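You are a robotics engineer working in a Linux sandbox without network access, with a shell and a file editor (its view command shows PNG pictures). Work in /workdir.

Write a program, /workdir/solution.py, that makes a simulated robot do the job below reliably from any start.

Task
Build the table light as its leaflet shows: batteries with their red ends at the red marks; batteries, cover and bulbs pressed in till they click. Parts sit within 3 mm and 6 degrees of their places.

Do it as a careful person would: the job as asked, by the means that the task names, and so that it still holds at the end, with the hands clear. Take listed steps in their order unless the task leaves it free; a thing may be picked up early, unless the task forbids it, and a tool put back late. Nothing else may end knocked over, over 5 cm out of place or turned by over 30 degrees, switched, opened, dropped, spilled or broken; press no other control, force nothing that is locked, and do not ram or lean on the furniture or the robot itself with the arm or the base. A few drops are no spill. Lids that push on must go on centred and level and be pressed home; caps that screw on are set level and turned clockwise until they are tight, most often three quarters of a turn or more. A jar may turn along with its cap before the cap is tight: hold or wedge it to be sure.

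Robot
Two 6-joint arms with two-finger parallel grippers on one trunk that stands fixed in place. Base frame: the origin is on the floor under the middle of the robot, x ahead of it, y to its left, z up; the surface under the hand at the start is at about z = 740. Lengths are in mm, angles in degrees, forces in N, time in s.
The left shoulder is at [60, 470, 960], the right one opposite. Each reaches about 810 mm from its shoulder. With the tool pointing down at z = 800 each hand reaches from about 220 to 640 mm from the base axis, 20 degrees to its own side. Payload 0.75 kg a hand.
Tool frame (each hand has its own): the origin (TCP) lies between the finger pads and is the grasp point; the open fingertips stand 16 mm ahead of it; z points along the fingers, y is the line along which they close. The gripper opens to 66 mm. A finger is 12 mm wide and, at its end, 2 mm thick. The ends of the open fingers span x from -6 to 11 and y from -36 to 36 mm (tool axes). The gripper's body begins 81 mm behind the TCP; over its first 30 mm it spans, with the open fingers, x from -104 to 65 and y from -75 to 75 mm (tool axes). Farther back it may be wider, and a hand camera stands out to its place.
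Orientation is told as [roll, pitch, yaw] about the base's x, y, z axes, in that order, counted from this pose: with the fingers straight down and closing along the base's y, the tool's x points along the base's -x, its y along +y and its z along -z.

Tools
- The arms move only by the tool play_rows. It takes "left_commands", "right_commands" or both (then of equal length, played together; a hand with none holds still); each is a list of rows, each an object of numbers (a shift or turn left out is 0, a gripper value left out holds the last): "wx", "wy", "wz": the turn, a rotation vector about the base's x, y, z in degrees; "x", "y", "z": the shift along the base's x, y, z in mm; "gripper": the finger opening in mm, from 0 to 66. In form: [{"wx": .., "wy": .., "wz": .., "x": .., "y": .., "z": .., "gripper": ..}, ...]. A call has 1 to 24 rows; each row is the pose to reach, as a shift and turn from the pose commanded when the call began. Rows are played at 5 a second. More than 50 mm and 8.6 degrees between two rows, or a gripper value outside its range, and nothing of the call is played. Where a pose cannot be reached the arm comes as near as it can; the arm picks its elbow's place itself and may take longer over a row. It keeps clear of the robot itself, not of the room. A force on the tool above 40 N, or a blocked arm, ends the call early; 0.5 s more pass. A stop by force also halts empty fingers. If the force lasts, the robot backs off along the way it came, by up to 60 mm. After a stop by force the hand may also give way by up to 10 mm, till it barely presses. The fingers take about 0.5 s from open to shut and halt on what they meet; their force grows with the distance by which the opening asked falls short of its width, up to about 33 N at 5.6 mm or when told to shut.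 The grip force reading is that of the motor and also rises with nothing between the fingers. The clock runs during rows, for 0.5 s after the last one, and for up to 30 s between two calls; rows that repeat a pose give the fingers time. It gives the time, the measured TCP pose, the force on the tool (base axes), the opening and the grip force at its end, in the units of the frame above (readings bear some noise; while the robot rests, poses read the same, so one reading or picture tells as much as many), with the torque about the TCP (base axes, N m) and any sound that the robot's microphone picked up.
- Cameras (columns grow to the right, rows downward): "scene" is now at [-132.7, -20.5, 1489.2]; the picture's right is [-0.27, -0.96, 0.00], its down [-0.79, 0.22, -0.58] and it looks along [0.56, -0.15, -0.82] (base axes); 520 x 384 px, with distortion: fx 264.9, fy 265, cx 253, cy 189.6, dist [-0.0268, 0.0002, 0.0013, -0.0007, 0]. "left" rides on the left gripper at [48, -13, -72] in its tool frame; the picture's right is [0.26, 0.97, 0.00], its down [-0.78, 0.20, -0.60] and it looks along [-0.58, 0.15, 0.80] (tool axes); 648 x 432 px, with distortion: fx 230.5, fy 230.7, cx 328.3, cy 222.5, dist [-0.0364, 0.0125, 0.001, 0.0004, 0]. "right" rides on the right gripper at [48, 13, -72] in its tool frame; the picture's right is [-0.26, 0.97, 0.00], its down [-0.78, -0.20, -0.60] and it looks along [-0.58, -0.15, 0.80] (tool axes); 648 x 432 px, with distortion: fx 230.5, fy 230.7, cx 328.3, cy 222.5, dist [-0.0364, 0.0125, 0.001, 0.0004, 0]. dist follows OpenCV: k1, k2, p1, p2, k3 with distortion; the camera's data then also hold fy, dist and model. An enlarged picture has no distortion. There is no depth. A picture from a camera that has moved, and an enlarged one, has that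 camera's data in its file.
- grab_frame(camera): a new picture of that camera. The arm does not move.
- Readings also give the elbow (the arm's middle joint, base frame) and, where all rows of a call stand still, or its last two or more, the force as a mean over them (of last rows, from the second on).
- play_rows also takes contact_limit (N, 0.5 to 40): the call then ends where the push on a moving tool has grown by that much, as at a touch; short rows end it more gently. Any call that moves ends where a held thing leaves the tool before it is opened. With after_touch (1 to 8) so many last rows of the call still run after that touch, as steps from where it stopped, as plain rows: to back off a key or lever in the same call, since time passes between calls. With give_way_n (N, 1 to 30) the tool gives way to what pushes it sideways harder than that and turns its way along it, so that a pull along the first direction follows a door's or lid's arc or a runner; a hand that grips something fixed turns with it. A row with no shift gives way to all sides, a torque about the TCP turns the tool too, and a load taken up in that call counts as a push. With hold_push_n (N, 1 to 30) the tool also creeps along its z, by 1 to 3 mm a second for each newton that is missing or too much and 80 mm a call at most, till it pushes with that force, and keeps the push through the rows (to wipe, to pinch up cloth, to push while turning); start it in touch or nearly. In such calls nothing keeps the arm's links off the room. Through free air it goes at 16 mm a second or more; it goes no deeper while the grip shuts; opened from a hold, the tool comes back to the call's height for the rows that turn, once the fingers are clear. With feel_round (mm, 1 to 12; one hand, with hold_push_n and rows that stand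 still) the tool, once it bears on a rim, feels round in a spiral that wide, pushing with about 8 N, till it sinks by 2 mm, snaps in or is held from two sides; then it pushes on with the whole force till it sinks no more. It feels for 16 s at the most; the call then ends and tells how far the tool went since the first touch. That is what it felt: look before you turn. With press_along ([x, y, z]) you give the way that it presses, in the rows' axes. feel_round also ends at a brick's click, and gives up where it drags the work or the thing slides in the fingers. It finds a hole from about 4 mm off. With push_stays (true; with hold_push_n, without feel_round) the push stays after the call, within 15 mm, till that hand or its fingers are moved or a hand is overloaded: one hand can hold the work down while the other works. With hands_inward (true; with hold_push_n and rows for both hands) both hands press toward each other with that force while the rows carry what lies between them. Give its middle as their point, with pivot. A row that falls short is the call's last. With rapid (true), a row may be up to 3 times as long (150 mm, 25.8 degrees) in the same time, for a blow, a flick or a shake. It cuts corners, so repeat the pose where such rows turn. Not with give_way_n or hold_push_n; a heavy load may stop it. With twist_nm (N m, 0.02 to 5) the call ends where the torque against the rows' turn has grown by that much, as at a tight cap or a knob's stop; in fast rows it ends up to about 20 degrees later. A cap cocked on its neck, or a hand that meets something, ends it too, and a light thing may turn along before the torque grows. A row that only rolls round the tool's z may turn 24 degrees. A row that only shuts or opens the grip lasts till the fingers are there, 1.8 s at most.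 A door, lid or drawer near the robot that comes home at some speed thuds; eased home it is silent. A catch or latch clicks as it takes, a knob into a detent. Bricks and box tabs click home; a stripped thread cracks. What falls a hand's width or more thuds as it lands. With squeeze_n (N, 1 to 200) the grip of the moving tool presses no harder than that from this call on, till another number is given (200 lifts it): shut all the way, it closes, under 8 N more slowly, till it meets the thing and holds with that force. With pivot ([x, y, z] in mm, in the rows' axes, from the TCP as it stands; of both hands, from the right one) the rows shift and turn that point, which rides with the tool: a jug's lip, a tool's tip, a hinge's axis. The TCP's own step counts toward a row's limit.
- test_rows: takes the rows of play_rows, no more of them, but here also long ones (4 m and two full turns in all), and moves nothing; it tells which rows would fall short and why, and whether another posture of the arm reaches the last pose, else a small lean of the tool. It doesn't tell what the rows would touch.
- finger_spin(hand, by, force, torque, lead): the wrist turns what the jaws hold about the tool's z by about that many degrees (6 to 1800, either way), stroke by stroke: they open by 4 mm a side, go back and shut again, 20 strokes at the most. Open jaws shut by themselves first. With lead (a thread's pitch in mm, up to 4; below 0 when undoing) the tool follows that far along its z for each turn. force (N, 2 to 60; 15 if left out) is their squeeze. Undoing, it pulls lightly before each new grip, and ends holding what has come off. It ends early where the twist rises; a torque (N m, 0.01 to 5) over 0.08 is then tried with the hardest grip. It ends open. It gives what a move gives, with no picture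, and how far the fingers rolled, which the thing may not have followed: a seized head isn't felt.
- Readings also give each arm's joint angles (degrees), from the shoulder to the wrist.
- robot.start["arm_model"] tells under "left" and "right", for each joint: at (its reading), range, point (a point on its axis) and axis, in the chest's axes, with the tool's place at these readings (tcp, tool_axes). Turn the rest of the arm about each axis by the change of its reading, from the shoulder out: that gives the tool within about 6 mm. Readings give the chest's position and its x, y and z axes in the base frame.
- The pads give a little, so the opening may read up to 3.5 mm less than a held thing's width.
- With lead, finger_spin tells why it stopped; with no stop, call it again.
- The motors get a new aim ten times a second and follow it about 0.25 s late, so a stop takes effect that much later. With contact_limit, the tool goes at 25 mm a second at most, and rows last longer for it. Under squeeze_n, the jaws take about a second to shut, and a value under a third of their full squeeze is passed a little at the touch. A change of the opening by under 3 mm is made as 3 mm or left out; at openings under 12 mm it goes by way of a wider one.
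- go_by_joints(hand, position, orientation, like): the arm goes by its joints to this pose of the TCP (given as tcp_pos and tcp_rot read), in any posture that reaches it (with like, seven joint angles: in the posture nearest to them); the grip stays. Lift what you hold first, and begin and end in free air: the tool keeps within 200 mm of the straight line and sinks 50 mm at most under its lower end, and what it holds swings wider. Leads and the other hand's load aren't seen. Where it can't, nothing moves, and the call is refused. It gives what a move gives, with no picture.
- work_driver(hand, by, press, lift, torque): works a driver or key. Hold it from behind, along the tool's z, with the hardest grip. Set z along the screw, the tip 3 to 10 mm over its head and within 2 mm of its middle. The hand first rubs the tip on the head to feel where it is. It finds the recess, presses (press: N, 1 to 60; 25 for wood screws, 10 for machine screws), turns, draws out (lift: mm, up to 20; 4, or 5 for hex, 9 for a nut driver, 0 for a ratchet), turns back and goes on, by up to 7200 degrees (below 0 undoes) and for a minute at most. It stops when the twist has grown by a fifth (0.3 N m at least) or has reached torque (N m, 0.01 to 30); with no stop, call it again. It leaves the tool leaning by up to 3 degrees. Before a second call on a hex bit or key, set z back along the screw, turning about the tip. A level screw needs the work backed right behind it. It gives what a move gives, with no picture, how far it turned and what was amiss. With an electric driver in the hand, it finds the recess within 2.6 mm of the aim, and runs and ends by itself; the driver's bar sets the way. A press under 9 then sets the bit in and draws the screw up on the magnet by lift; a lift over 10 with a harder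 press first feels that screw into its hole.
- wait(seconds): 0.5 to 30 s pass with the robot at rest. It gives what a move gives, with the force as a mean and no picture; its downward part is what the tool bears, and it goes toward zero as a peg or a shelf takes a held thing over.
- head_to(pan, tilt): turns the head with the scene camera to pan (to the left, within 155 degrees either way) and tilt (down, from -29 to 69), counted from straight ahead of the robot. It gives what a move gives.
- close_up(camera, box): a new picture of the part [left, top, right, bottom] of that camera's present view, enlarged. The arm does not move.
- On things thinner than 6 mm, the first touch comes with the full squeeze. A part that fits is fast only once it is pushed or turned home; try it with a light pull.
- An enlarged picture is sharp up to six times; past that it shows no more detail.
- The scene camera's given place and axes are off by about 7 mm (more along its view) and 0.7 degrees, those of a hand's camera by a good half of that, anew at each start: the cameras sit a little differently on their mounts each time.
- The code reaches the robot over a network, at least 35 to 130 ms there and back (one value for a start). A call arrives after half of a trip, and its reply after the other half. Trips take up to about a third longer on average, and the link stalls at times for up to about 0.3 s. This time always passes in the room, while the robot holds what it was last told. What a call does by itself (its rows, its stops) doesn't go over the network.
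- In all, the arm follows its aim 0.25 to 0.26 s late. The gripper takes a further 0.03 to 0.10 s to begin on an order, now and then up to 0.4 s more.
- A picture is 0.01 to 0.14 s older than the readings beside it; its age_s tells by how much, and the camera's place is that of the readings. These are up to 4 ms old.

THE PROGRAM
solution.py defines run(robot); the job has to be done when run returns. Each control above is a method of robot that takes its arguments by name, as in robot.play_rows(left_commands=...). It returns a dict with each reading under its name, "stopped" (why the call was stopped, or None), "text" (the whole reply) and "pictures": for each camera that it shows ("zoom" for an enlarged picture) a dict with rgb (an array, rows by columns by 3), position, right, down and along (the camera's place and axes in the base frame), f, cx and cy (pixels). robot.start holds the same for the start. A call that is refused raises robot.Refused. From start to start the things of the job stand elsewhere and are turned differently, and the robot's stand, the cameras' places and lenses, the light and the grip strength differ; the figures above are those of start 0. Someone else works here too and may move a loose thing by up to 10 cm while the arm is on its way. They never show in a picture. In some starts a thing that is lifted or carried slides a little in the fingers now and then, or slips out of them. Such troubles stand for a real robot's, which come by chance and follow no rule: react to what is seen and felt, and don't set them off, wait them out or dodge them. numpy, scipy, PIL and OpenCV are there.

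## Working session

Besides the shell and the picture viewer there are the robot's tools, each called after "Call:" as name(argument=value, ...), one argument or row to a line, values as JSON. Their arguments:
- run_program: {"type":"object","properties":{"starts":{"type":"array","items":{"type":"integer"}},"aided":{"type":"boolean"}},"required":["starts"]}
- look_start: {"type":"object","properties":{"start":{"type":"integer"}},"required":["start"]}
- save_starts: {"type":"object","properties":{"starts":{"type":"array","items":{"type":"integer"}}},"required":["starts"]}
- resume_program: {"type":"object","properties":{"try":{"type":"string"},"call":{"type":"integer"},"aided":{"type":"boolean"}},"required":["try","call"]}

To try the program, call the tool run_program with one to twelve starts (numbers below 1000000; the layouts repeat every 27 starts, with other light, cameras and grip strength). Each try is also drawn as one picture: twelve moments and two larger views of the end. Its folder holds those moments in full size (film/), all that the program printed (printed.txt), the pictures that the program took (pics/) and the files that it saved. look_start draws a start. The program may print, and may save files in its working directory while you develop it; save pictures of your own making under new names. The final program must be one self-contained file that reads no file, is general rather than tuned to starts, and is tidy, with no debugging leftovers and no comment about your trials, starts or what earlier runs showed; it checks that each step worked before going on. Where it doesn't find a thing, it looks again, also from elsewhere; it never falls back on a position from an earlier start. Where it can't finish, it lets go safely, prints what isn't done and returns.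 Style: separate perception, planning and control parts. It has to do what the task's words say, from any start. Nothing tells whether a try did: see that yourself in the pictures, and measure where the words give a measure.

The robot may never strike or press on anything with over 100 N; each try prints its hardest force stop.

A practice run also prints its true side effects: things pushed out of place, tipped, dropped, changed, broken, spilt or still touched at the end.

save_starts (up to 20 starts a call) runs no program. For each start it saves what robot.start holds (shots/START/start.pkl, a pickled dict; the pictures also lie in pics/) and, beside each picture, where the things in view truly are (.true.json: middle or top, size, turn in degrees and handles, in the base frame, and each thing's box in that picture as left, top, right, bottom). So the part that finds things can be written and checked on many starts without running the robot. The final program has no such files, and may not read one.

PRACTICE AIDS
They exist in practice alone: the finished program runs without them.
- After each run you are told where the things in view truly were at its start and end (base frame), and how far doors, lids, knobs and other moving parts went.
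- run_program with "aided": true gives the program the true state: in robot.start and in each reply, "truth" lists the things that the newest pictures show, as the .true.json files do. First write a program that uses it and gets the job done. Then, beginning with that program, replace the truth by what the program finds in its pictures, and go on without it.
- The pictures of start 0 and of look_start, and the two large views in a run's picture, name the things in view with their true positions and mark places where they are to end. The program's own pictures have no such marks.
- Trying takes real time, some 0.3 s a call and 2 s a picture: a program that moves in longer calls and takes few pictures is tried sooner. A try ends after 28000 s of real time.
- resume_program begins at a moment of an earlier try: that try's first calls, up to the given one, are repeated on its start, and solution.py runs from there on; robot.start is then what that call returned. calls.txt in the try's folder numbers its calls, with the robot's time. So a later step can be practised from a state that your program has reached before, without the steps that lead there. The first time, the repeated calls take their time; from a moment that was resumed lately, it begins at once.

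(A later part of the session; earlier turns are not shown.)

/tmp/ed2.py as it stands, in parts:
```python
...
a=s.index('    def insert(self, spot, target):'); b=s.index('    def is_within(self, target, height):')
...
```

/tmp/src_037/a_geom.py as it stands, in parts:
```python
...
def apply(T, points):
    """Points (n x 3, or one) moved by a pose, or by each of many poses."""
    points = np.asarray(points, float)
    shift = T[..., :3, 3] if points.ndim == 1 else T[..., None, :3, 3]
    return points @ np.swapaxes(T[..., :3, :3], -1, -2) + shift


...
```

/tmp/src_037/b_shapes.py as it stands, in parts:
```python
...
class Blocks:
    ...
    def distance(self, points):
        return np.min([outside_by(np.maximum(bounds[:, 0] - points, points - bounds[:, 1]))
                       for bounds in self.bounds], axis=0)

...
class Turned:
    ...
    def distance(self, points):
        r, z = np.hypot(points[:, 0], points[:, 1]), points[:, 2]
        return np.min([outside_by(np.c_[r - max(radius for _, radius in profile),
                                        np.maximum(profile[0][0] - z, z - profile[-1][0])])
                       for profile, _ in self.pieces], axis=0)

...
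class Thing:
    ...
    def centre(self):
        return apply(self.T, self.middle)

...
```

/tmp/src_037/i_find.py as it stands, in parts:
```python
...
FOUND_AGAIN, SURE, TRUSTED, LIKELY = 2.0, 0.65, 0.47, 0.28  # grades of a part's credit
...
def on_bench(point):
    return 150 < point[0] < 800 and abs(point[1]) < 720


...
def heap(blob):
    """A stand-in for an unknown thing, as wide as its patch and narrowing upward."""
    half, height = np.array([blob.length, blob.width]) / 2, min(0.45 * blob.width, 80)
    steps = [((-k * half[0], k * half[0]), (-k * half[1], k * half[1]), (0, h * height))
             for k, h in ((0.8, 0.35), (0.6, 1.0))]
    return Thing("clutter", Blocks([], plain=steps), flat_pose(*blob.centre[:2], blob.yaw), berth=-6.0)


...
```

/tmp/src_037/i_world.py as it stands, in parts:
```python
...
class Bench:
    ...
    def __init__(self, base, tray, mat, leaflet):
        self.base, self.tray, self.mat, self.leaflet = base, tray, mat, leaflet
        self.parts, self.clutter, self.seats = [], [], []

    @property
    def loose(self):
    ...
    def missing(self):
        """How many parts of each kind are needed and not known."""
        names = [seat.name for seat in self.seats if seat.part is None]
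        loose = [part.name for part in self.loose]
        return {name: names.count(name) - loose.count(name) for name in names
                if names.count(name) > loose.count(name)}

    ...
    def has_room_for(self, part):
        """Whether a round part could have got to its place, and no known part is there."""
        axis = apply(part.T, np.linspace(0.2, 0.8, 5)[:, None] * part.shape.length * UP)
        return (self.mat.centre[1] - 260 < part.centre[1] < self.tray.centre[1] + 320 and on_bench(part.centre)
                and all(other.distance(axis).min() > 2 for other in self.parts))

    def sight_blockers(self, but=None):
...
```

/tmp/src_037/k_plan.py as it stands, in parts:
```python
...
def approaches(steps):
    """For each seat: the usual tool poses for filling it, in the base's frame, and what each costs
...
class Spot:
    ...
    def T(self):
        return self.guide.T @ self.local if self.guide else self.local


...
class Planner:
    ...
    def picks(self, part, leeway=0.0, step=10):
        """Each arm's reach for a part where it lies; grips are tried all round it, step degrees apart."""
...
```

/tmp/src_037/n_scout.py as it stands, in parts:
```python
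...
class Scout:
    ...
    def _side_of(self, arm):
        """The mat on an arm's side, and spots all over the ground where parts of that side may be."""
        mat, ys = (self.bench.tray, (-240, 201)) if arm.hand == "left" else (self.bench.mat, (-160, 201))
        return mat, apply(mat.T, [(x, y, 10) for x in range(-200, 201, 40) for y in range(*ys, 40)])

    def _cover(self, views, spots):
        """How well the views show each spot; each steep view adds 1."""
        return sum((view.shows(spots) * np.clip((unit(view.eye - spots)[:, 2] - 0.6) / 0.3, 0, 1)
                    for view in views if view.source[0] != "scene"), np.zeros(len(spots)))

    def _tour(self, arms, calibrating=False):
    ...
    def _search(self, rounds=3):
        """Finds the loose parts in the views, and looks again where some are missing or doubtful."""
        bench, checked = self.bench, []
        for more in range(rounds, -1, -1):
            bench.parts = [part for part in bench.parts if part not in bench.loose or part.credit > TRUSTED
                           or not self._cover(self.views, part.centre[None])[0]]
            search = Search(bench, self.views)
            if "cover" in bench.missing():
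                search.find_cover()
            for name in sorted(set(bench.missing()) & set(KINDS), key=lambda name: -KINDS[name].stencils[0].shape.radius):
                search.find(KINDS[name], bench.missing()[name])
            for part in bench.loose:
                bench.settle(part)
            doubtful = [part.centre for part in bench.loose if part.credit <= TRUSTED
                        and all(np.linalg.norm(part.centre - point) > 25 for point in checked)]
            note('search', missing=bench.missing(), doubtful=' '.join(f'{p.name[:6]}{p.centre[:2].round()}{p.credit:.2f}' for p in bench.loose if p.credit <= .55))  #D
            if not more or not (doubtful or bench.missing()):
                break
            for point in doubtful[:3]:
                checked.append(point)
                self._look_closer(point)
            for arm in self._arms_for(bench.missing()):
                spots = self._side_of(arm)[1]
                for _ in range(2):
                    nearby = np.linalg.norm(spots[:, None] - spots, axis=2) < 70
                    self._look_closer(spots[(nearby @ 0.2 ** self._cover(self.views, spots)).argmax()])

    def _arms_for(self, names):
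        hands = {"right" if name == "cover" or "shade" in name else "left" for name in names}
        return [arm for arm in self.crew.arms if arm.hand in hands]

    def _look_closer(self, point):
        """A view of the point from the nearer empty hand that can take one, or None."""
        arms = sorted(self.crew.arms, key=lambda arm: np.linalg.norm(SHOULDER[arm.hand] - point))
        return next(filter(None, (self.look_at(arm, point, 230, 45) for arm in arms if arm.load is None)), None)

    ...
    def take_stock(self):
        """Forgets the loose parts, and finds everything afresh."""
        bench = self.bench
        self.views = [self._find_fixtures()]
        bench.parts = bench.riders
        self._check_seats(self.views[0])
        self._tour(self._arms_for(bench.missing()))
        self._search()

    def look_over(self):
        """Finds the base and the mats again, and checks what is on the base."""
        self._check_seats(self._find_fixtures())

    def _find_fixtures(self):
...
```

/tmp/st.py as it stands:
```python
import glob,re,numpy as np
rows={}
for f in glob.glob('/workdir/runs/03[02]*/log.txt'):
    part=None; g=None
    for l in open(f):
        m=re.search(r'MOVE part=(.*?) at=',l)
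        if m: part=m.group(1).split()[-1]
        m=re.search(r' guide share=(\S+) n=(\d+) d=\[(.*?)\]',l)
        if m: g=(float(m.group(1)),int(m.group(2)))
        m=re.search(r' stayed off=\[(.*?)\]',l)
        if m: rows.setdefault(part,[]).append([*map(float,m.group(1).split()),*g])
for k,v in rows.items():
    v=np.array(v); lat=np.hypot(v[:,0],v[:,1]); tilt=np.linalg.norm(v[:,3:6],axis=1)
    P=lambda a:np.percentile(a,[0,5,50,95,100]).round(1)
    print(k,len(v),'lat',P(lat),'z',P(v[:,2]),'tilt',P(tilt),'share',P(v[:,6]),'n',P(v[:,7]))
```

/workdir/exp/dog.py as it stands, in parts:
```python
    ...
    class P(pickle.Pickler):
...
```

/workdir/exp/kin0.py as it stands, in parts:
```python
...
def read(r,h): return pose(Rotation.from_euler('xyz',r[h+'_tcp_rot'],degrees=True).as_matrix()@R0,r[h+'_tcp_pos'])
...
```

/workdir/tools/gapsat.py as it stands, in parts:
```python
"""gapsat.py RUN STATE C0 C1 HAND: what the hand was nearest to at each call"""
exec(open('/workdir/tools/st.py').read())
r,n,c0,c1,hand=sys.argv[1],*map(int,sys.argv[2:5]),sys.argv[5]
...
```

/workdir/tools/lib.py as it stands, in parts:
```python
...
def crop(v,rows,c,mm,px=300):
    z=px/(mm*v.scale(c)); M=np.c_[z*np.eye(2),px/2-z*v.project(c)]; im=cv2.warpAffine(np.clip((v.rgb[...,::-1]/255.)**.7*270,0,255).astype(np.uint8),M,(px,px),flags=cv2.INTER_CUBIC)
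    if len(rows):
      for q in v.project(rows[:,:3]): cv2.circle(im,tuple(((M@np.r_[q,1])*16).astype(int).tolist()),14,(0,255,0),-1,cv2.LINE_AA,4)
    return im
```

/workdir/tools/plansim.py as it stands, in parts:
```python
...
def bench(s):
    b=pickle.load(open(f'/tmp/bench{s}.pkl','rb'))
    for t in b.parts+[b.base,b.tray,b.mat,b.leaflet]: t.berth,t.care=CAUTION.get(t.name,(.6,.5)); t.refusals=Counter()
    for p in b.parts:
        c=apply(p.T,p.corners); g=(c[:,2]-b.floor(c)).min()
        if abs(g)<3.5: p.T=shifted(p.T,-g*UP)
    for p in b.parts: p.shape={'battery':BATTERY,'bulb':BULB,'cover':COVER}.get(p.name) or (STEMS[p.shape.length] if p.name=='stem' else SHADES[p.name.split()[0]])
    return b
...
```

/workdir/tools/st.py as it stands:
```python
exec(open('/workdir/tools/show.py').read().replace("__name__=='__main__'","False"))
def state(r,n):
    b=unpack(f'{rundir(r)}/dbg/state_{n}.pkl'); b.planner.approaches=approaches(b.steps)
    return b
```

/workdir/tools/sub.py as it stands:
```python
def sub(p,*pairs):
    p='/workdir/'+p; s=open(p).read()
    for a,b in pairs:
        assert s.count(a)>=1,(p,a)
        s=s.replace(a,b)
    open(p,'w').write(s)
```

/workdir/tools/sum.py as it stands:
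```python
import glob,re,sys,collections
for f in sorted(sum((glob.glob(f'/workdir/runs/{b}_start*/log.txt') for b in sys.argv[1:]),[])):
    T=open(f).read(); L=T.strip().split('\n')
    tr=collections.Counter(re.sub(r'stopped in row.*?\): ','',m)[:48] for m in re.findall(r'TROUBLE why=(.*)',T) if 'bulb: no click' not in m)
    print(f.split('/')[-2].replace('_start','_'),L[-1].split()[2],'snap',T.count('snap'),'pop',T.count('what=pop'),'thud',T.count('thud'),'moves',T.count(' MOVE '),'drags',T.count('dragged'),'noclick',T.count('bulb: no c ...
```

```bash
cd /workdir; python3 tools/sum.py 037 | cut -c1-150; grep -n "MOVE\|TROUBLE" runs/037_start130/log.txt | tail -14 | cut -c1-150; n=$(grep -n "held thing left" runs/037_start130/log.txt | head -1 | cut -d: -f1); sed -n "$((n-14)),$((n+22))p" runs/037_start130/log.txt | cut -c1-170
```

```text
037_116 1356s snap 8 pop 0 thud 0 moves 23 drags 0 noclick 4 {'the left arm stopped: the held thing left the to': 2, 'stem: not found where it was': 1
037_117 1290s snap 8 pop 0 thud 0 moves 21 drags 0 noclick 4 {'the fingers met something on the way down': 1}
037_118 1318s snap 8 pop 0 thud 0 moves 22 drags 1 noclick 2 {'the fingers met something on the way down': 1, 'purple shade: not found where it was': 
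037_119 1298s snap 8 pop 0 thud 0 moves 20 drags 1 noclick 5 {'the left arm stopped: the held thing left the to': 1, 'base: not found where it was': 2
037_120 1100s snap 8 pop 0 thud 0 moves 18 drags 1 noclick 2 {}
037_122 1111s snap 8 pop 0 thud 0 moves 19 drags 0 noclick 1 {}
037_123 1275s snap 8 pop 0 thud 0 moves 22 drags 0 noclick 3 {'stem: not found where it was': 1, 'stem: out of reach where it is': 1}
037_124 1079s snap 8 pop 0 thud 0 moves 19 drags 1 noclick 2 {}
037_125 1202s snap 8 pop 0 thud 0 moves 21 drags 1 noclick 3 {'red shade: not found where it was': 1}
037_127 1204s snap 8 pop 0 thud 0 moves 22 drags 0 noclick 3 {'the fingers met something on the way down': 1}
037_128 1198s snap 8 pop 0 thud 0 moves 19 drags 0 noclick 6 {}
037_130 1662s snap 7 pop 0 thud 0 moves 18 drags 1 noclick 0 {'stem: not found where it was': 1, 'the left arm stopped: the held thing left the to': 1
249:532 c461 686s MOVE part=stem at=[485 83 758] arm=left cost=9.52 to=[477 200 772] seat=False
259:557 c483 717s MOVE part=stem at=[477 164 781] arm=left cost=4.46 to=[443 139 749] seat=False
280:597 c511 751s MOVE part=stem at=[443 139 789] arm=right cost=0.94 to=[440 -131 752] seat=True
304:642 c552 798s MOVE part=bulb at=[423 385 747] arm=left cost=1.99 to=[430 -82 844] seat=True
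323:679 c582 848s MOVE part=bulb at=[373 230 748] arm=left cost=2.18 to=[421 -33 824] seat=True
342:715 c610 894s MOVE part=bulb at=[396 76 748] arm=right cost=2.43 to=[440 -133 824] seat=True
360:757 c646 948s MOVE part=bulb at=[632 346 747] arm=left cost=5.44 to=[491 265 773] seat=False
389:775 c660 972s TROUBLE why=the left arm stopped: stopped in row 4 (left hand): the held thing left the tool; the commanded pose is now the measured
413:827 c715 1029s MOVE part=bulb at=[657 197 756] arm=left cost=8.91 to=[421 70 746] seat=False
423:859 c746 1106s MOVE part=bulb at=[402 69 747] arm=left cost=1.95 to=[410 16.0 804] seat=True
470:967 c842 1236s TROUBLE why=UPSET no way is found to bring a bulb to its place
513:1064 c932 1379s TROUBLE why=UPSET no way is found to bring a bulb to its place
556:1161 c1022 1519s TROUBLE why=UPSET no way is found to bring a bulb to its place
600:1261 c1115 1662s TROUBLE why=UPSET no way is found to bring a bulb to its place
740 c630 930s guide share=0.89 n=157 d=[-0.5 -0.4 -0.2 0.1 -0.1 0.0]
750 c639 939s close k=8 off=[-1.3 0.5 -3.3]
751 c639 939s lined miss=[-1.3 0.5 6.7 -0.2 -0.2 0.1] f=[-2.1 -0.7 1.4] q=[25.1 35.2 88.4 50.5 64.1 -107.4]
753 c641 941s enter N=3.00 miss=[-1.7 -0.0 2.0 -0.3 -0.2 0.4] f=[0.1 0.7 3.0] click=0
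754 c642 943s press N=6.54 miss=[-0.9 0.8 1.5 -0.1 -0.3 0.3] f=[0.8 -1.3 10.9] click=0 w=13.70
755 c643 944s heard what=snap
756 c643 944s press N=14.72 miss=[-0.4 0.5 0.4 0.0 -0.3 0.3] f=[-0.2 -1.1 18.4] click=1 w=13.70
757 c646 948s MOVE part=bulb at=[632 346 747] arm=left cost=5.44 to=[491 265 773] seat=False
760 c649 958s loose share=0.88 n=124 like=0.97
761 c649 958s inspect d=[-0.3 9.4 -0.1 -0.2 -4.2 -0.6] over=0.36 grip=[69.3 -69.3 -69.3] w=39.10 open=51.10 cost=5.28
766 c653 963s close k=2 off=[-1.3 0.6 -1.2]
770 c656 966s close k=3 off=[0.8 -0.3 1.0]
771 c657 968s grip miss=[1.7 -0.5 1.0 0.4 -0.4 0.1] width=37.90 f=[-3.3 1.0 2.8] ff=9.80
773 c659 970s held share=0.98 n=110 d=[1.6 -0.2 0.0 -1.5 1.3 0.3] w=37.90
774 c660 972s STOP why=stopped in row 4 (left hand): the held thing left the tool; the commanded pose is now the measured one text=time: 972.3
left_tcp_pos: [598.2, 332.2, 796.1]
left_tcp_rot: [-4.1, 1.1, 62.9]
left_ft_force: [3.2, -0.1, -0.9]
left_wrist_torque: [0.03, 0.06, -0.01]
left_width: 16.9
left_finger_force: 0.1
left_joint angles: [13.6, 49.1, 0.0, 63.7, 2.3, 63.5, 75.6]
left_elbow: [318.0, 406.9, 1111.0]
right_tcp_pos: [203.4, -641.7, 1084.5]
right_tcp_rot: [-0.2, -0.7, -50.2]
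right_ft_force: [-0.4, 0.8, -2.1]
right_wrist_torque: [-0.05, -0.04, -0.03]
right_width: 28.6
right_finger_force: 0.1
right_joint angles: [-49.9, -25.9, 0.0, 110.5, -0.2, 94.8, 0.3]
right_elbow: [10.0, -410.9, 1256.0]
left joints allow a turn about the tool's z of: [250.0, -100.0]
chest position: [-0.1, 0.1, 960.1]
chest axes: [[1.0, 0.0, 0.0], [0.0, 1.0, 0.0], [0.0, 0.0, 1.0]]
head pan, tilt: [0.0, 52.0]
stopped in row 4 (left hand): the held thing left the tool; the commanded pose is now the measured one
775 c660 972s TROUBLE why=the left arm stopped: stopped in row 4 (left hand): the held thing left the tool; the commanded pose is now the measured one
```

```bash
cd /workdir && sed -n 389,470p runs/037_start130/log.txt | grep "search\|tour" | cut -c1-150 | head -40; cat tools/show.py | head -40; ls runs/037_start130/film
```

```text
778 c664 976s tour hand=left q=[13.0 47 42 1.0 92 87] ok=[]
783 c677 984s tour hand=left q=[-1.0 41 52 24 88 48] ok=[]
784 c677 984s search missing={'bulb': 1} doubtful=red sh[ 531. -299.]0.44
787 c680 989s tour hand=right q=[3.0 25 76 22 78 50] ok=[]
790 c683 994s tour hand=left q=[38 51 35 24 97 66] ok=[]
793 c685 996s tour hand=left q=[19.0 49 40 22 102 48] ok=[]
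794 c685 996s search missing={'bulb': 1}
798 c698 1006s tour hand=left q=[20.0 11.0 76 10.0 76 141] ok=[]
801 c700 1008s tour hand=left q=[10.0 21 78 21 58 150] ok=[]
804 c702 1010s tour hand=left q=[31 -3.0 101 5.0 68 152] ok=[]
807 c704 1012s tour hand=left q=[10.0 -5.0 114 29 45 140] ok=[]
810 c707 1018s tour hand=right q=[30 19.0 64 -20.0 91 -112] ok=[]
813 c709 1020s tour hand=right q=[12.0 35 45 -4.0 85 -153] ok=[]
816 c711 1022s tour hand=right q=[31 19.0 72 -14.0 97 -134] ok=[]
819 c713 1024s tour hand=right q=[27 22 65 -18.0 88 -138] ok=[]
820 c713 1024s search missing={'bulb': 1} doubtful=red sh[ 531. -299.]0.40
823 c715 1029s tour hand=right q=[37 22 81 -24 74 -146] ok=[]
824 c715 1029s search missing={'bulb': 1} doubtful=red sh[ 531. -299.]0.41
825 c715 1029s search missing={'bulb': 1} doubtful=red sh[ 531. -299.]0.41
826 c715 1029s search missing={'bulb': 1} doubtful=red sh[ 531. -299.]0.41
903 c792 1160s tour hand=left q=[20.0 10.0 76 10.0 76 141] ok=[]
906 c794 1161s tour hand=left q=[10.0 21 78 21 58 149] ok=[]
909 c796 1163s tour hand=left q=[30 -3.0 101 5.0 68 152] ok=[]
912 c798 1165s tour hand=left q=[9.0 -5.0 113 29 45 140] ok=[]
915 c801 1172s tour hand=right q=[30 18.0 65 -20.0 91 -112] ok=[]
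918 c803 1173s tour hand=right q=[12.0 35 46 -4.0 85 -152] ok=[]
921 c805 1175s tour hand=right q=[31 19.0 73 -14.0 96 -134] ok=[]
924 c807 1177s tour hand=right q=[27 22 66 -18.0 87 -137] ok=[]
925 c807 1177s search missing={'bulb': 1} doubtful=red sh[ 531. -298.]0.45
928 c809 1183s tour hand=right q=[38 23 81 -24 75 -145] ok=[]
929 c809 1183s search missing={} doubtful=red sh[ 531. -299.]0.43 bulb[547. 536.]0.30
932 c812 1194s tour hand=left q=[-25 16.0 95 25 63 39] ok=[]
933 c812 1194s search missing={'bulb': 1} doubtful=red sh[ 531. -299.]0.43
934 c812 1194s search missing={'bulb': 1} doubtful=red sh[ 531. -299.]0.43
938 c825 1212s tour hand=left q=[20.0 10.0 77 10.0 75 141] ok=[]
941 c827 1214s tour hand=left q=[10.0 21 77 21 58 150] ok=[]
944 c829 1216s tour hand=left q=[30 -4.0 101 5.0 68 151] ok=[]
947 c831 1218s tour hand=left q=[9.0 -5.0 113 29 46 140] ok=[]
950 c834 1224s tour hand=right q=[30 19.0 64 -20.0 92 -112] ok=[]
953 c836 1226s tour hand=right q=[12.0 34 47 -4.0 84 -152] ok=[]
"""show.py RUN n1 n2 ...: overlays of noted views -> v/a.png"""
exec(open('/workdir/tools/lib.py').read())
def unpack(fn):
    class U(pickle.Unpickler):
        def persistent_load(s,k): return None if k.startswith('_N') else eval(k,globals())
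    return U(open(fn,'rb')).load()
def rundir(r): return (_g.glob(f"/workdir/runs/{r}")+_g.glob(f"/workdir/runs/{r}".replace("_","_start"))+_g.glob(f"/workdir/runs/{r}*"))[0]
def noted(r,n): return unpack(_g.glob(f'{rundir(r)}/dbg/{int(n):04d}_*.pkl')[0])
if __name__=='__main__':
    ims=[]; r=sys.argv[1]; W=int(os.environ.get('W',500))
    for n in sys.argv[2:]:
        if '_' in n: r=n; continue
        D=noted(r,n); v=D['view']; v.rgb=np.clip((v.rgb/255.)**.75*265,0,255).astype(np.uint8)
        im=draw(v,[] if os.environ.get('RAW') else [visible_edges(v,t.shape,t.T,[o for o in D['others'] if o.name!=t.name or t.name=='stem' and np.linalg.norm(o.centre-t.centre)>15]) for t in D['things']],W/v.size[0]); cv2.putText(im,n,(3,14),0,.5,(0,0,255),1); ims.append(im)
    sheet(ims,min(len(ims),max(1,1500//W)))
def stream(fn):
    with open(fn,'rb') as f:
        while True:
            try: yield pickle.load(f)
            except EOFError: return
00_0s.png
01_51s.png
02_157s.png
03_237s.png
04_342s.png
05_518s.png
06_720s.png
07_932s.png
08_1119s.png
09_1304s.png
10_1491s.png
11_1677s.png
```

```bash
cd /workdir && python3 - <<'E'
from PIL import Image
im=Image.open('runs/037_start130/film.png'); print(im.size)
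im.crop((0,600,640,1000)).resize((1280,800)).save('v/a.png')
E
```

```text
(1280, 1000)
```

View /workdir/v/a.png

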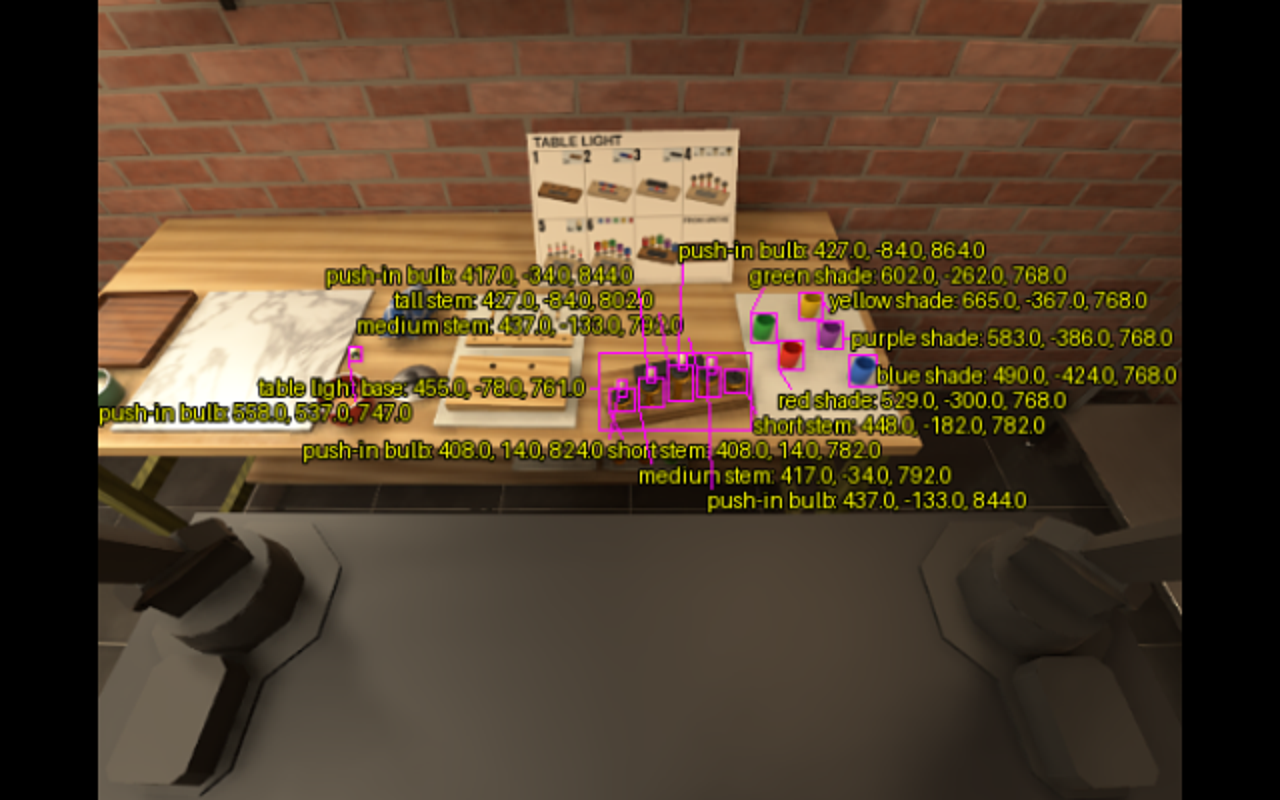

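```bash
cd /workdir && cat > tools/slips.py <<'E'
import glob,re,sys,collections
n=collections.Counter(); bad=collections.defaultdict(list)
for f in sorted(sum((glob.glob(f'/workdir/runs/{b}_start*/log.txt') for b in sys.argv[1:]),[])):
    key=None; last=''
    for l in open(f):
        m=re.search(r'MOVE part=(\w+)( shade)?',l)
        if m: part='shade' if m.group(2) else m.group(1); key=None
        m=re.search(r' inspect .* w=([\d.]+)',l)
        if m: w=round(float(m.group(1)))
        if ' grip miss' in l and key is None and 'part' in dir(): key=(part,w); n[key]+=1
        if 'TROUBLE' in l and ('left the tool' in l or 'slipped' in l): bad[key].append(f.split('/')[-2].replace('_start','_')+':'+l.split()[0]+':'+last)
        if l[0].isdigit() and l.split()[3] not in('STOP','TROUBLE','close'): last=l.split()[3]
for k in sorted(n): print(k,n[k],len(bad[k]),bad[k])
E
python3 tools/slips.py 033 034 035 036 037; sed -n 1,31p src/i_find.py
```

```text
('battery', 14) 140 0 []
('battery', 50) 13 0 []
('bulb', 13) 15 1 ['033_37:735:retaken']
('bulb', 15) 324 2 ['033_69:630:top', '034_49:781:heard']
('bulb', 39) 38 2 ['033_85:986:heard', '037_130:775:held']
('cover', 29) 60 0 []
('shade', 38) 311 1 ['036_110:841:held']
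('stem', 15) 9 0 []
('stem', 39) 316 7 ['035_104:209:grip', '035_104:430:grip', '035_73:350:held', '035_81:369:grip', '037_116:193:grip', '037_116:428:held', '037_119:375:grip']


# ======================================================================================
# Perception, part 5: finding the things
# ======================================================================================

ROW_SLOPE = 0.2  # how the row of lights sinks toward the right in the leaflet's drawing
FOUND_AGAIN, SURE, TRUSTED, LIKELY = 2.0, 0.65, 0.47, 0.28  # grades of a part's credit
ON_TABLE = spread(15, 15, 10, 1.0, 1.0, 4)
RANGE_ERRORS = (0.0, -0.02, 0.02)  # shares by which a thing may look farther from the scene camera than it is


class Blob:
    """A patch of a picture, laid out on the level plane at height z."""

    def __init__(self, view, outline, z):
        flat = view.at_height(outline, z)[:, :2].astype(np.float32)
        (x, y), sides, turn = cv2.minAreaRect(flat)
        self.centre, self.area = np.array([x, y, z]), cv2.contourArea(flat)
        self.length, self.width = max(sides), min(sides)
        self.yaw = turn if sides[0] >= sides[1] else turn + 90
        self.outline, self.pixel = outline, outline.mean(axis=0)


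def blobs(view, mask, z):
    outlines, family = cv2.findContours(mask.astype(np.uint8), cv2.RETR_CCOMP, cv2.CHAIN_APPROX_NONE)
    found = [Blob(view, outline[:, 0].astype(float), z) for i, outline in enumerate(outlines)
             if len(outline) > 10 and family[0, i, 3] < 0]
    return [blob for blob in found if on_bench(blob.centre)]
```

```bash
cd /workdir && diff -rq src /tmp/src_037; grep -n "def resume" -A28 exp/dog.py; ls runs/037_start130/dbg/state_* | sed 's/.*state_//' | sort -n | tail -8 | tr '\n' ' '
```

```text
59:def resume(b):
60-    if not hasattr(b,'bench'):
61-        b.bench=b.scout.bench; b.planner.base_weighed=None
62-        for a in b.crew.arms: a.misses=[]; a.astray=False
63-        for s in b.bench.seats: s.tolerance=.9 if 'shade' in s.name else .45
64-    for t in [*b.bench.parts,b.bench.base]:
65-        t.__dict__.setdefault('refusals',Counter())
66-    for s in b.bench.seats: s.rank=s.on.shape.length if s.name=='bulb' else 0
67-    for s in b.bench.seats: s.__dict__.setdefault('mute',False)
68-    b.scout.marks=[]
69-    b.planner.approaches=approaches(b.steps)
70-    for a in b.crew.arms: a.clicked=False
71-    try: b.build()
72-    except Trouble as t: print('Stopped',t)
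73-    b.finish()
610.pkl 646.pkl 715.pkl 746.pkl 779.pkl 842.pkl 932.pkl 1022.pkl 
```

```bash
cd /workdir && cat > /tmp/e.py <<'E'
exec(open('/workdir/tools/sub.py').read())
sub('src/i_world.py',
("""        self.parts, self.clutter, self.seats = [], [], []
""","""        self.parts, self.clutter, self.seats = [], [], []
        self.outskirts = 0  # how much farther out than usual parts are sought, on either side
"""),
("""        return (self.mat.centre[1] - 260 < part.centre[1] < self.tray.centre[1] + 320 and on_bench(part.centre)
                and all(other.distance(axis).min() > 2 for other in self.parts))
""","""        beyond = max(self.mat.centre[1] - 260 - part.centre[1], part.centre[1] - self.tray.centre[1] - 320)
        return (beyond < self.outskirts and on_bench(part.centre)
                and all(other.distance(axis).min() > 2 for other in self.parts))
"""))
sub('src/n_scout.py',
("""        mat, ys = (self.bench.tray, (-240, 201)) if arm.hand == "left" else (self.bench.mat, (-160, 201))
        return mat, apply(mat.T, [(x, y, 10) for x in range(-200, 201, 40) for y in range(*ys, 40)])
""","""        bench, more = self.bench, self.bench.outskirts
        mat, ys = (bench.tray, (-240, 201 + more)) if arm.hand == "left" else (bench.mat, (-160 - more, 201))
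        return mat, apply(mat.T, [(x, y, 10) for x in range(-200, 201, 40) for y in range(*ys, 40)])
"""),
('''        """Forgets the loose parts, and finds everything afresh."""
''','''        """Forgets the loose parts, and finds everything afresh. While some are missing, each time
        the search goes farther out; a heap in which a part turns up was a wrong guess."""
'''),
("""        self._tour(self._arms_for(bench.missing()))
        self._search()
""","""        self._tour(self._arms_for(bench.missing()))
        self._search()
        bench.outskirts = min(bench.outskirts + 120 * bool(bench.missing()), 240)
        for part in bench.loose:
            if part.credit > TRUSTED:
                bench.clutter = [heap for heap in bench.clutter if heap.distance(part.centre[None])[0] > 0]
"""))
sub('exp/dog.py',("    b.scout.marks=[]\n","    b.scout.marks=[]; b.bench.__dict__.setdefault('outskirts',0)\n"))
sub('tools/st.py',("b.planner.approaches=approaches(b.steps)","b.planner.approaches=approaches(b.steps); b.bench.__dict__.setdefault('outskirts',0)"))
E
python3 /tmp/e.py && MAXBAD=12 tools/build.sh 4800 /workdir/runs/037_start130/dbg/state_779.pkl && echo ok
```

```text
ok
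```

Call:
resume_program(
  try="037_start130",
  call=779,
  aided=true,
)

```text
start 130: the program ran to its end; ended at 1865 s after 468 calls; force stops 0; side effects: none; picture: runs/038_start130/film.png
truly, at the start (base frame, mm): table light base middle [492.0, -82.0, 761.0], turned 87.0 degrees; short stem middle [542.0, 237.0, 778.0], turned -31.0 degrees; red shade middle [529.0, -300.0, 768.0], turned -36.0 degrees; medium stem middle [512.0, 67.0, 774.0], turned -31.0 degrees; yellow shade middle [665.0, -367.0, 768.0], turned -73.0 degrees; tall stem middle [440.0, 282.0, 799.0], turned 90.0 degrees; green shade middle [602.0, -262.0, 768.0], turned 112.0 degrees; medium stem middle [440.0, 138.0, 789.0], turned 90.0 degrees; purple shade middle [583.0, -386.0, 768.0], turned -139.0 degrees; short stem middle [377.0, 182.0, 770.0], turned -157.0 degrees; blue shade middle [490.0, -424.0, 768.0], turned -73.0 degrees; push-in bulb middle [371.0, 229.0, 747.0], turned -164.0 degrees; push-in bulb middle [420.0, 383.0, 747.0], turned -104.0 degrees; push-in bulb middle [394.0, 74.0, 747.0], turned -46.0 degrees; push-in bulb middle [629.0, 344.0, 747.0], turned 174.0 degrees; battery middle [688.0, 373.0, 747.0], turned 158.0 degrees
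truly, at the end (base frame, mm): table light base middle [455.0, -78.0, 761.0], turned 101.0 degrees; short stem middle [408.0, 14.0, 782.0], turned 54.0 degrees; red shade middle [529.0, -300.0, 768.0], turned -37.0 degrees; medium stem middle [437.0, -133.0, 792.0], turned -128.0 degrees; yellow shade middle [665.0, -367.0, 768.0], turned -74.0 degrees; tall stem middle [427.0, -84.0, 802.0], turned -62.0 degrees; green shade middle [602.0, -262.0, 768.0], turned 112.0 degrees; medium stem middle [417.0, -34.0, 792.0], turned -10.0 degrees; purple shade middle [583.0, -386.0, 768.0], turned -139.0 degrees; short stem middle [448.0, -182.0, 782.0], turned 104.0 degrees; blue shade middle [490.0, -424.0, 768.0], turned -73.0 degrees; push-in bulb middle [408.0, 14.0, 824.0], turned 49.0 degrees; push-in bulb middle [417.0, -34.0, 844.0], turned -43.0 degrees; push-in bulb middle [427.0, -84.0, 864.0], turned 67.0 degrees; push-in bulb middle [437.0, -133.0, 844.0], turned -92.0 degrees; push-in bulb middle [558.0, 537.0, 747.0], turned 129.0 degrees
no way is found to bring a bulb to its place
no way is found to bring a bulb to its place
no way is found to bring a bulb to its place
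no way is found to bring a bulb to its place
no way is found to bring a bulb to its place
Stopped too many attempts
Not done: bulb, red shade, yellow shade, green shade, purple shade, blue shade
```

```bash
cd /workdir && grep "search\|TROUBLE\|MOVE" runs/038_start130/log.txt | cut -c1-130 | head -24; ls runs/038_start130/dbg/state_* | sed 's/.*state_//' | sort -n | tr '\n' ' '; python3 - <<'E'
exec(open('/workdir/tools/st.py').read())
import glob
n=sorted(int(f.split('_')[-1][:-4]) for f in glob.glob('/workdir/runs/038_start130/dbg/state_*'))[-1]
b=state('038_130',n); P=b.planner; B=b.bench
print(B.outskirts,[(p.name,p.centre.round().tolist(),round(p.credit,2)) for p in B.loose], [(c.centre.round().tolist()) for c in B.clutter])
for p in B.loose:
  if p.name=='bulb':
    print(p.T[:3,2].round(2))
    for lw in (0,2.5):
        print(np.round(P.picks(p,lw)[0].costs,1).tolist())
E
```

```text
26 c807 1177s search missing={'bulb': 1} doubtful=red sh[ 531. -299.]0.40
30 c809 1182s search missing={'bulb': 1} doubtful=red sh[ 531. -299.]0.41
31 c809 1182s search missing={'bulb': 1} doubtful=red sh[ 531. -299.]0.41
32 c809 1182s search missing={'bulb': 1} doubtful=red sh[ 531. -299.]0.41
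58 c837 1223s search missing={'bulb': 1} doubtful=red sh[ 531. -298.]0.53
62 c840 1233s search missing={'bulb': 1} doubtful=red sh[ 531. -298.]0.53
63 c840 1233s search missing={'bulb': 1} doubtful=red sh[ 531. -298.]0.53
64 c840 1233s search missing={'bulb': 1} doubtful=red sh[ 531. -298.]0.53
65 c840 1233s TROUBLE why=UPSET no way is found to bring a bulb to its place
91 c868 1268s search missing={'bulb': 1} doubtful=red sh[ 531. -298.]0.48
98 c873 1281s search missing={'bulb': 1} doubtful=red sh[ 531. -298.]0.48
99 c873 1281s search missing={'bulb': 1} doubtful=red sh[ 531. -298.]0.48
100 c873 1281s search missing={'bulb': 1} doubtful=red sh[ 531. -298.]0.48
126 c901 1317s search missing={'bulb': 1} doubtful=red sh[ 531. -298.]0.52
133 c906 1330s search missing={'bulb': 1} doubtful=red sh[ 531. -298.]0.52
134 c906 1330s search missing={'bulb': 1} doubtful=red sh[ 531. -298.]0.52
135 c906 1330s search missing={'bulb': 1} doubtful=red sh[ 531. -298.]0.52
161 c934 1366s search missing={'bulb': 1} doubtful=red sh[ 531. -298.]0.45
171 c941 1380s search missing={'bulb': 1} doubtful=red sh[ 531. -299.]0.47
172 c941 1380s search missing={'bulb': 1} doubtful=red sh[ 531. -299.]0.47
173 c941 1380s search missing={'bulb': 1} doubtful=red sh[ 531. -299.]0.47
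174 c941 1380s TROUBLE why=UPSET no way is found to bring a bulb to its place
200 c969 1420s search missing={'bulb': 1} doubtful=red sh[ 531. -298.]0.49
207 c974 1432s search missing={'bulb': 1} doubtful=red sh[ 531. -298.]0.49
779.pkl 840.pkl 941.pkl 1040.pkl 1145.pkl 240 [('green shade', [604.0, -260.0, 768.0], np.float64(0.76)), ('yellow shade', [667.0, -366.0, 769.0], np.float64(0.66)), ('purple shade', [585.0, -385.0, 768.0], 0.88), ('blue shade', [491.0, -423.0, 768.0], 0.89), ('red shade', [531.0, -299.0, 768.0], np.float64(0.45))] [[477.0, 402.0, 757.0], [569.0, 555.0, 765.0], [676.0, 454.0, 765.0]]
```

```bash
cd /workdir && cat > /tmp/e.py <<'E'
exec(open('/workdir/tools/sub.py').read())
sub('src/n_scout.py',
("""                spots = self._side_of(arm)[1]
                for _ in range(2):
                    nearby = np.linalg.norm(spots[:, None] - spots, axis=2) < 70
                    self._look_closer(spots[(nearby @ 0.2 ** self._cover(self.views, spots)).argmax()])

""","""                self._look_further(self._side_of(arm)[1], 2 + bench.outskirts // 120)

    def _look_further(self, spots, count):
        \"\"\"Takes so many views of where the spots have been seen least.\"\"\"
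        nearby, untried = np.linalg.norm(spots[:, None] - spots, axis=2) < 70, np.ones(len(spots), bool)
        while count and untried.any():
            i = (untried * (nearby @ (untried * 0.2 ** self._cover(self.views, spots)))).argmax()
            untried &= ~nearby[i]
            count -= self._look_closer(spots[i]) is not None

"""))
E
python3 /tmp/e.py && MAXBAD=12 tools/build.sh 4800 /workdir/runs/037_start130/dbg/state_779.pkl; grep " tour " runs/038_start130/log.txt | sed -n 28,45p | cut -c1-100
```

```text
97 c873 1281s tour hand=left q=[-17.0 35 64 -5.0 103 -63] ok=[]
104 c886 1300s tour hand=left q=[12.0 31 44 21 100 65] ok=[]
107 c888 1302s tour hand=left q=[12.0 21 77 20.0 58 127] ok=[]
110 c890 1304s tour hand=left q=[21 8.0 87 16.0 81 93] ok=[]
113 c892 1307s tour hand=left q=[21 15.0 75 8.0 74 142] ok=[]
116 c895 1311s tour hand=right q=[-3.0 33 42 20.0 106 78] ok=[]
119 c897 1313s tour hand=right q=[16.0 37 43 -5.0 87 138] ok=[]
122 c899 1315s tour hand=right q=[3.0 2.0 94 14.0 83 77] ok=[]
125 c901 1317s tour hand=right q=[-1.0 28 55 17.0 97 53] ok=[]
129 c904 1328s tour hand=left q=[-3.0 45 47 -14.0 72 -95] ok=[]
132 c906 1330s tour hand=left q=[-17.0 36 63 -5.0 104 -63] ok=[]
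139 c919 1349s tour hand=left q=[11.0 32 44 21 101 65] ok=[]
142 c921 1352s tour hand=left q=[11.0 21 77 20.0 58 127] ok=[]
145 c923 1354s tour hand=left q=[21 8.0 87 15.0 80 93] ok=[]
148 c925 1356s tour hand=left q=[21 16.0 75 8.0 74 142] ok=[]
151 c928 1360s tour hand=right q=[-2.0 32 43 20.0 106 78] ok=[]
154 c930 1362s tour hand=right q=[16.0 36 44 -5.0 86 138] ok=[]
157 c932 1364s tour hand=right q=[3.0 2.0 94 14.0 83 77] ok=[]
```

```bash
cd /workdir; ls; df -h . | tail -1; wc -l src/*.py; cat tools/build.sh
```

```text
__pycache__
exp
pics
runs
shots
solution.py
src
start0
tools
v
/dev/vda        252G   33G   49G  40% /
    70 src/a_geom.py
   226 src/b_shapes.py
    84 src/c_things.py
   143 src/d_arm.py
   242 src/e_track.py
   125 src/f_calib.py
    99 src/g_eyes.py
   141 src/h_paint.py
   326 src/i_find.py
   103 src/i_gauge.py
   150 src/i_world.py
   137 src/j_room.py
   504 src/k_plan.py
   220 src/m_control.py
   329 src/n_scout.py
   416 src/o_carry.py
   188 src/p_build.py
  3503 total
#!/bin/sh
# build.sh [LIMIT seconds] [state file to resume from] [extra file]: sources + practice harness -> solution.py
cd /workdir; (cat src/*.py; echo "MAXBAD=${MAXBAD:-6}; LIMIT=${1:-2400}; RESUME='$2'"; cat exp/dog.py $3) > solution.py; python3 -m py_compile solution.py
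```

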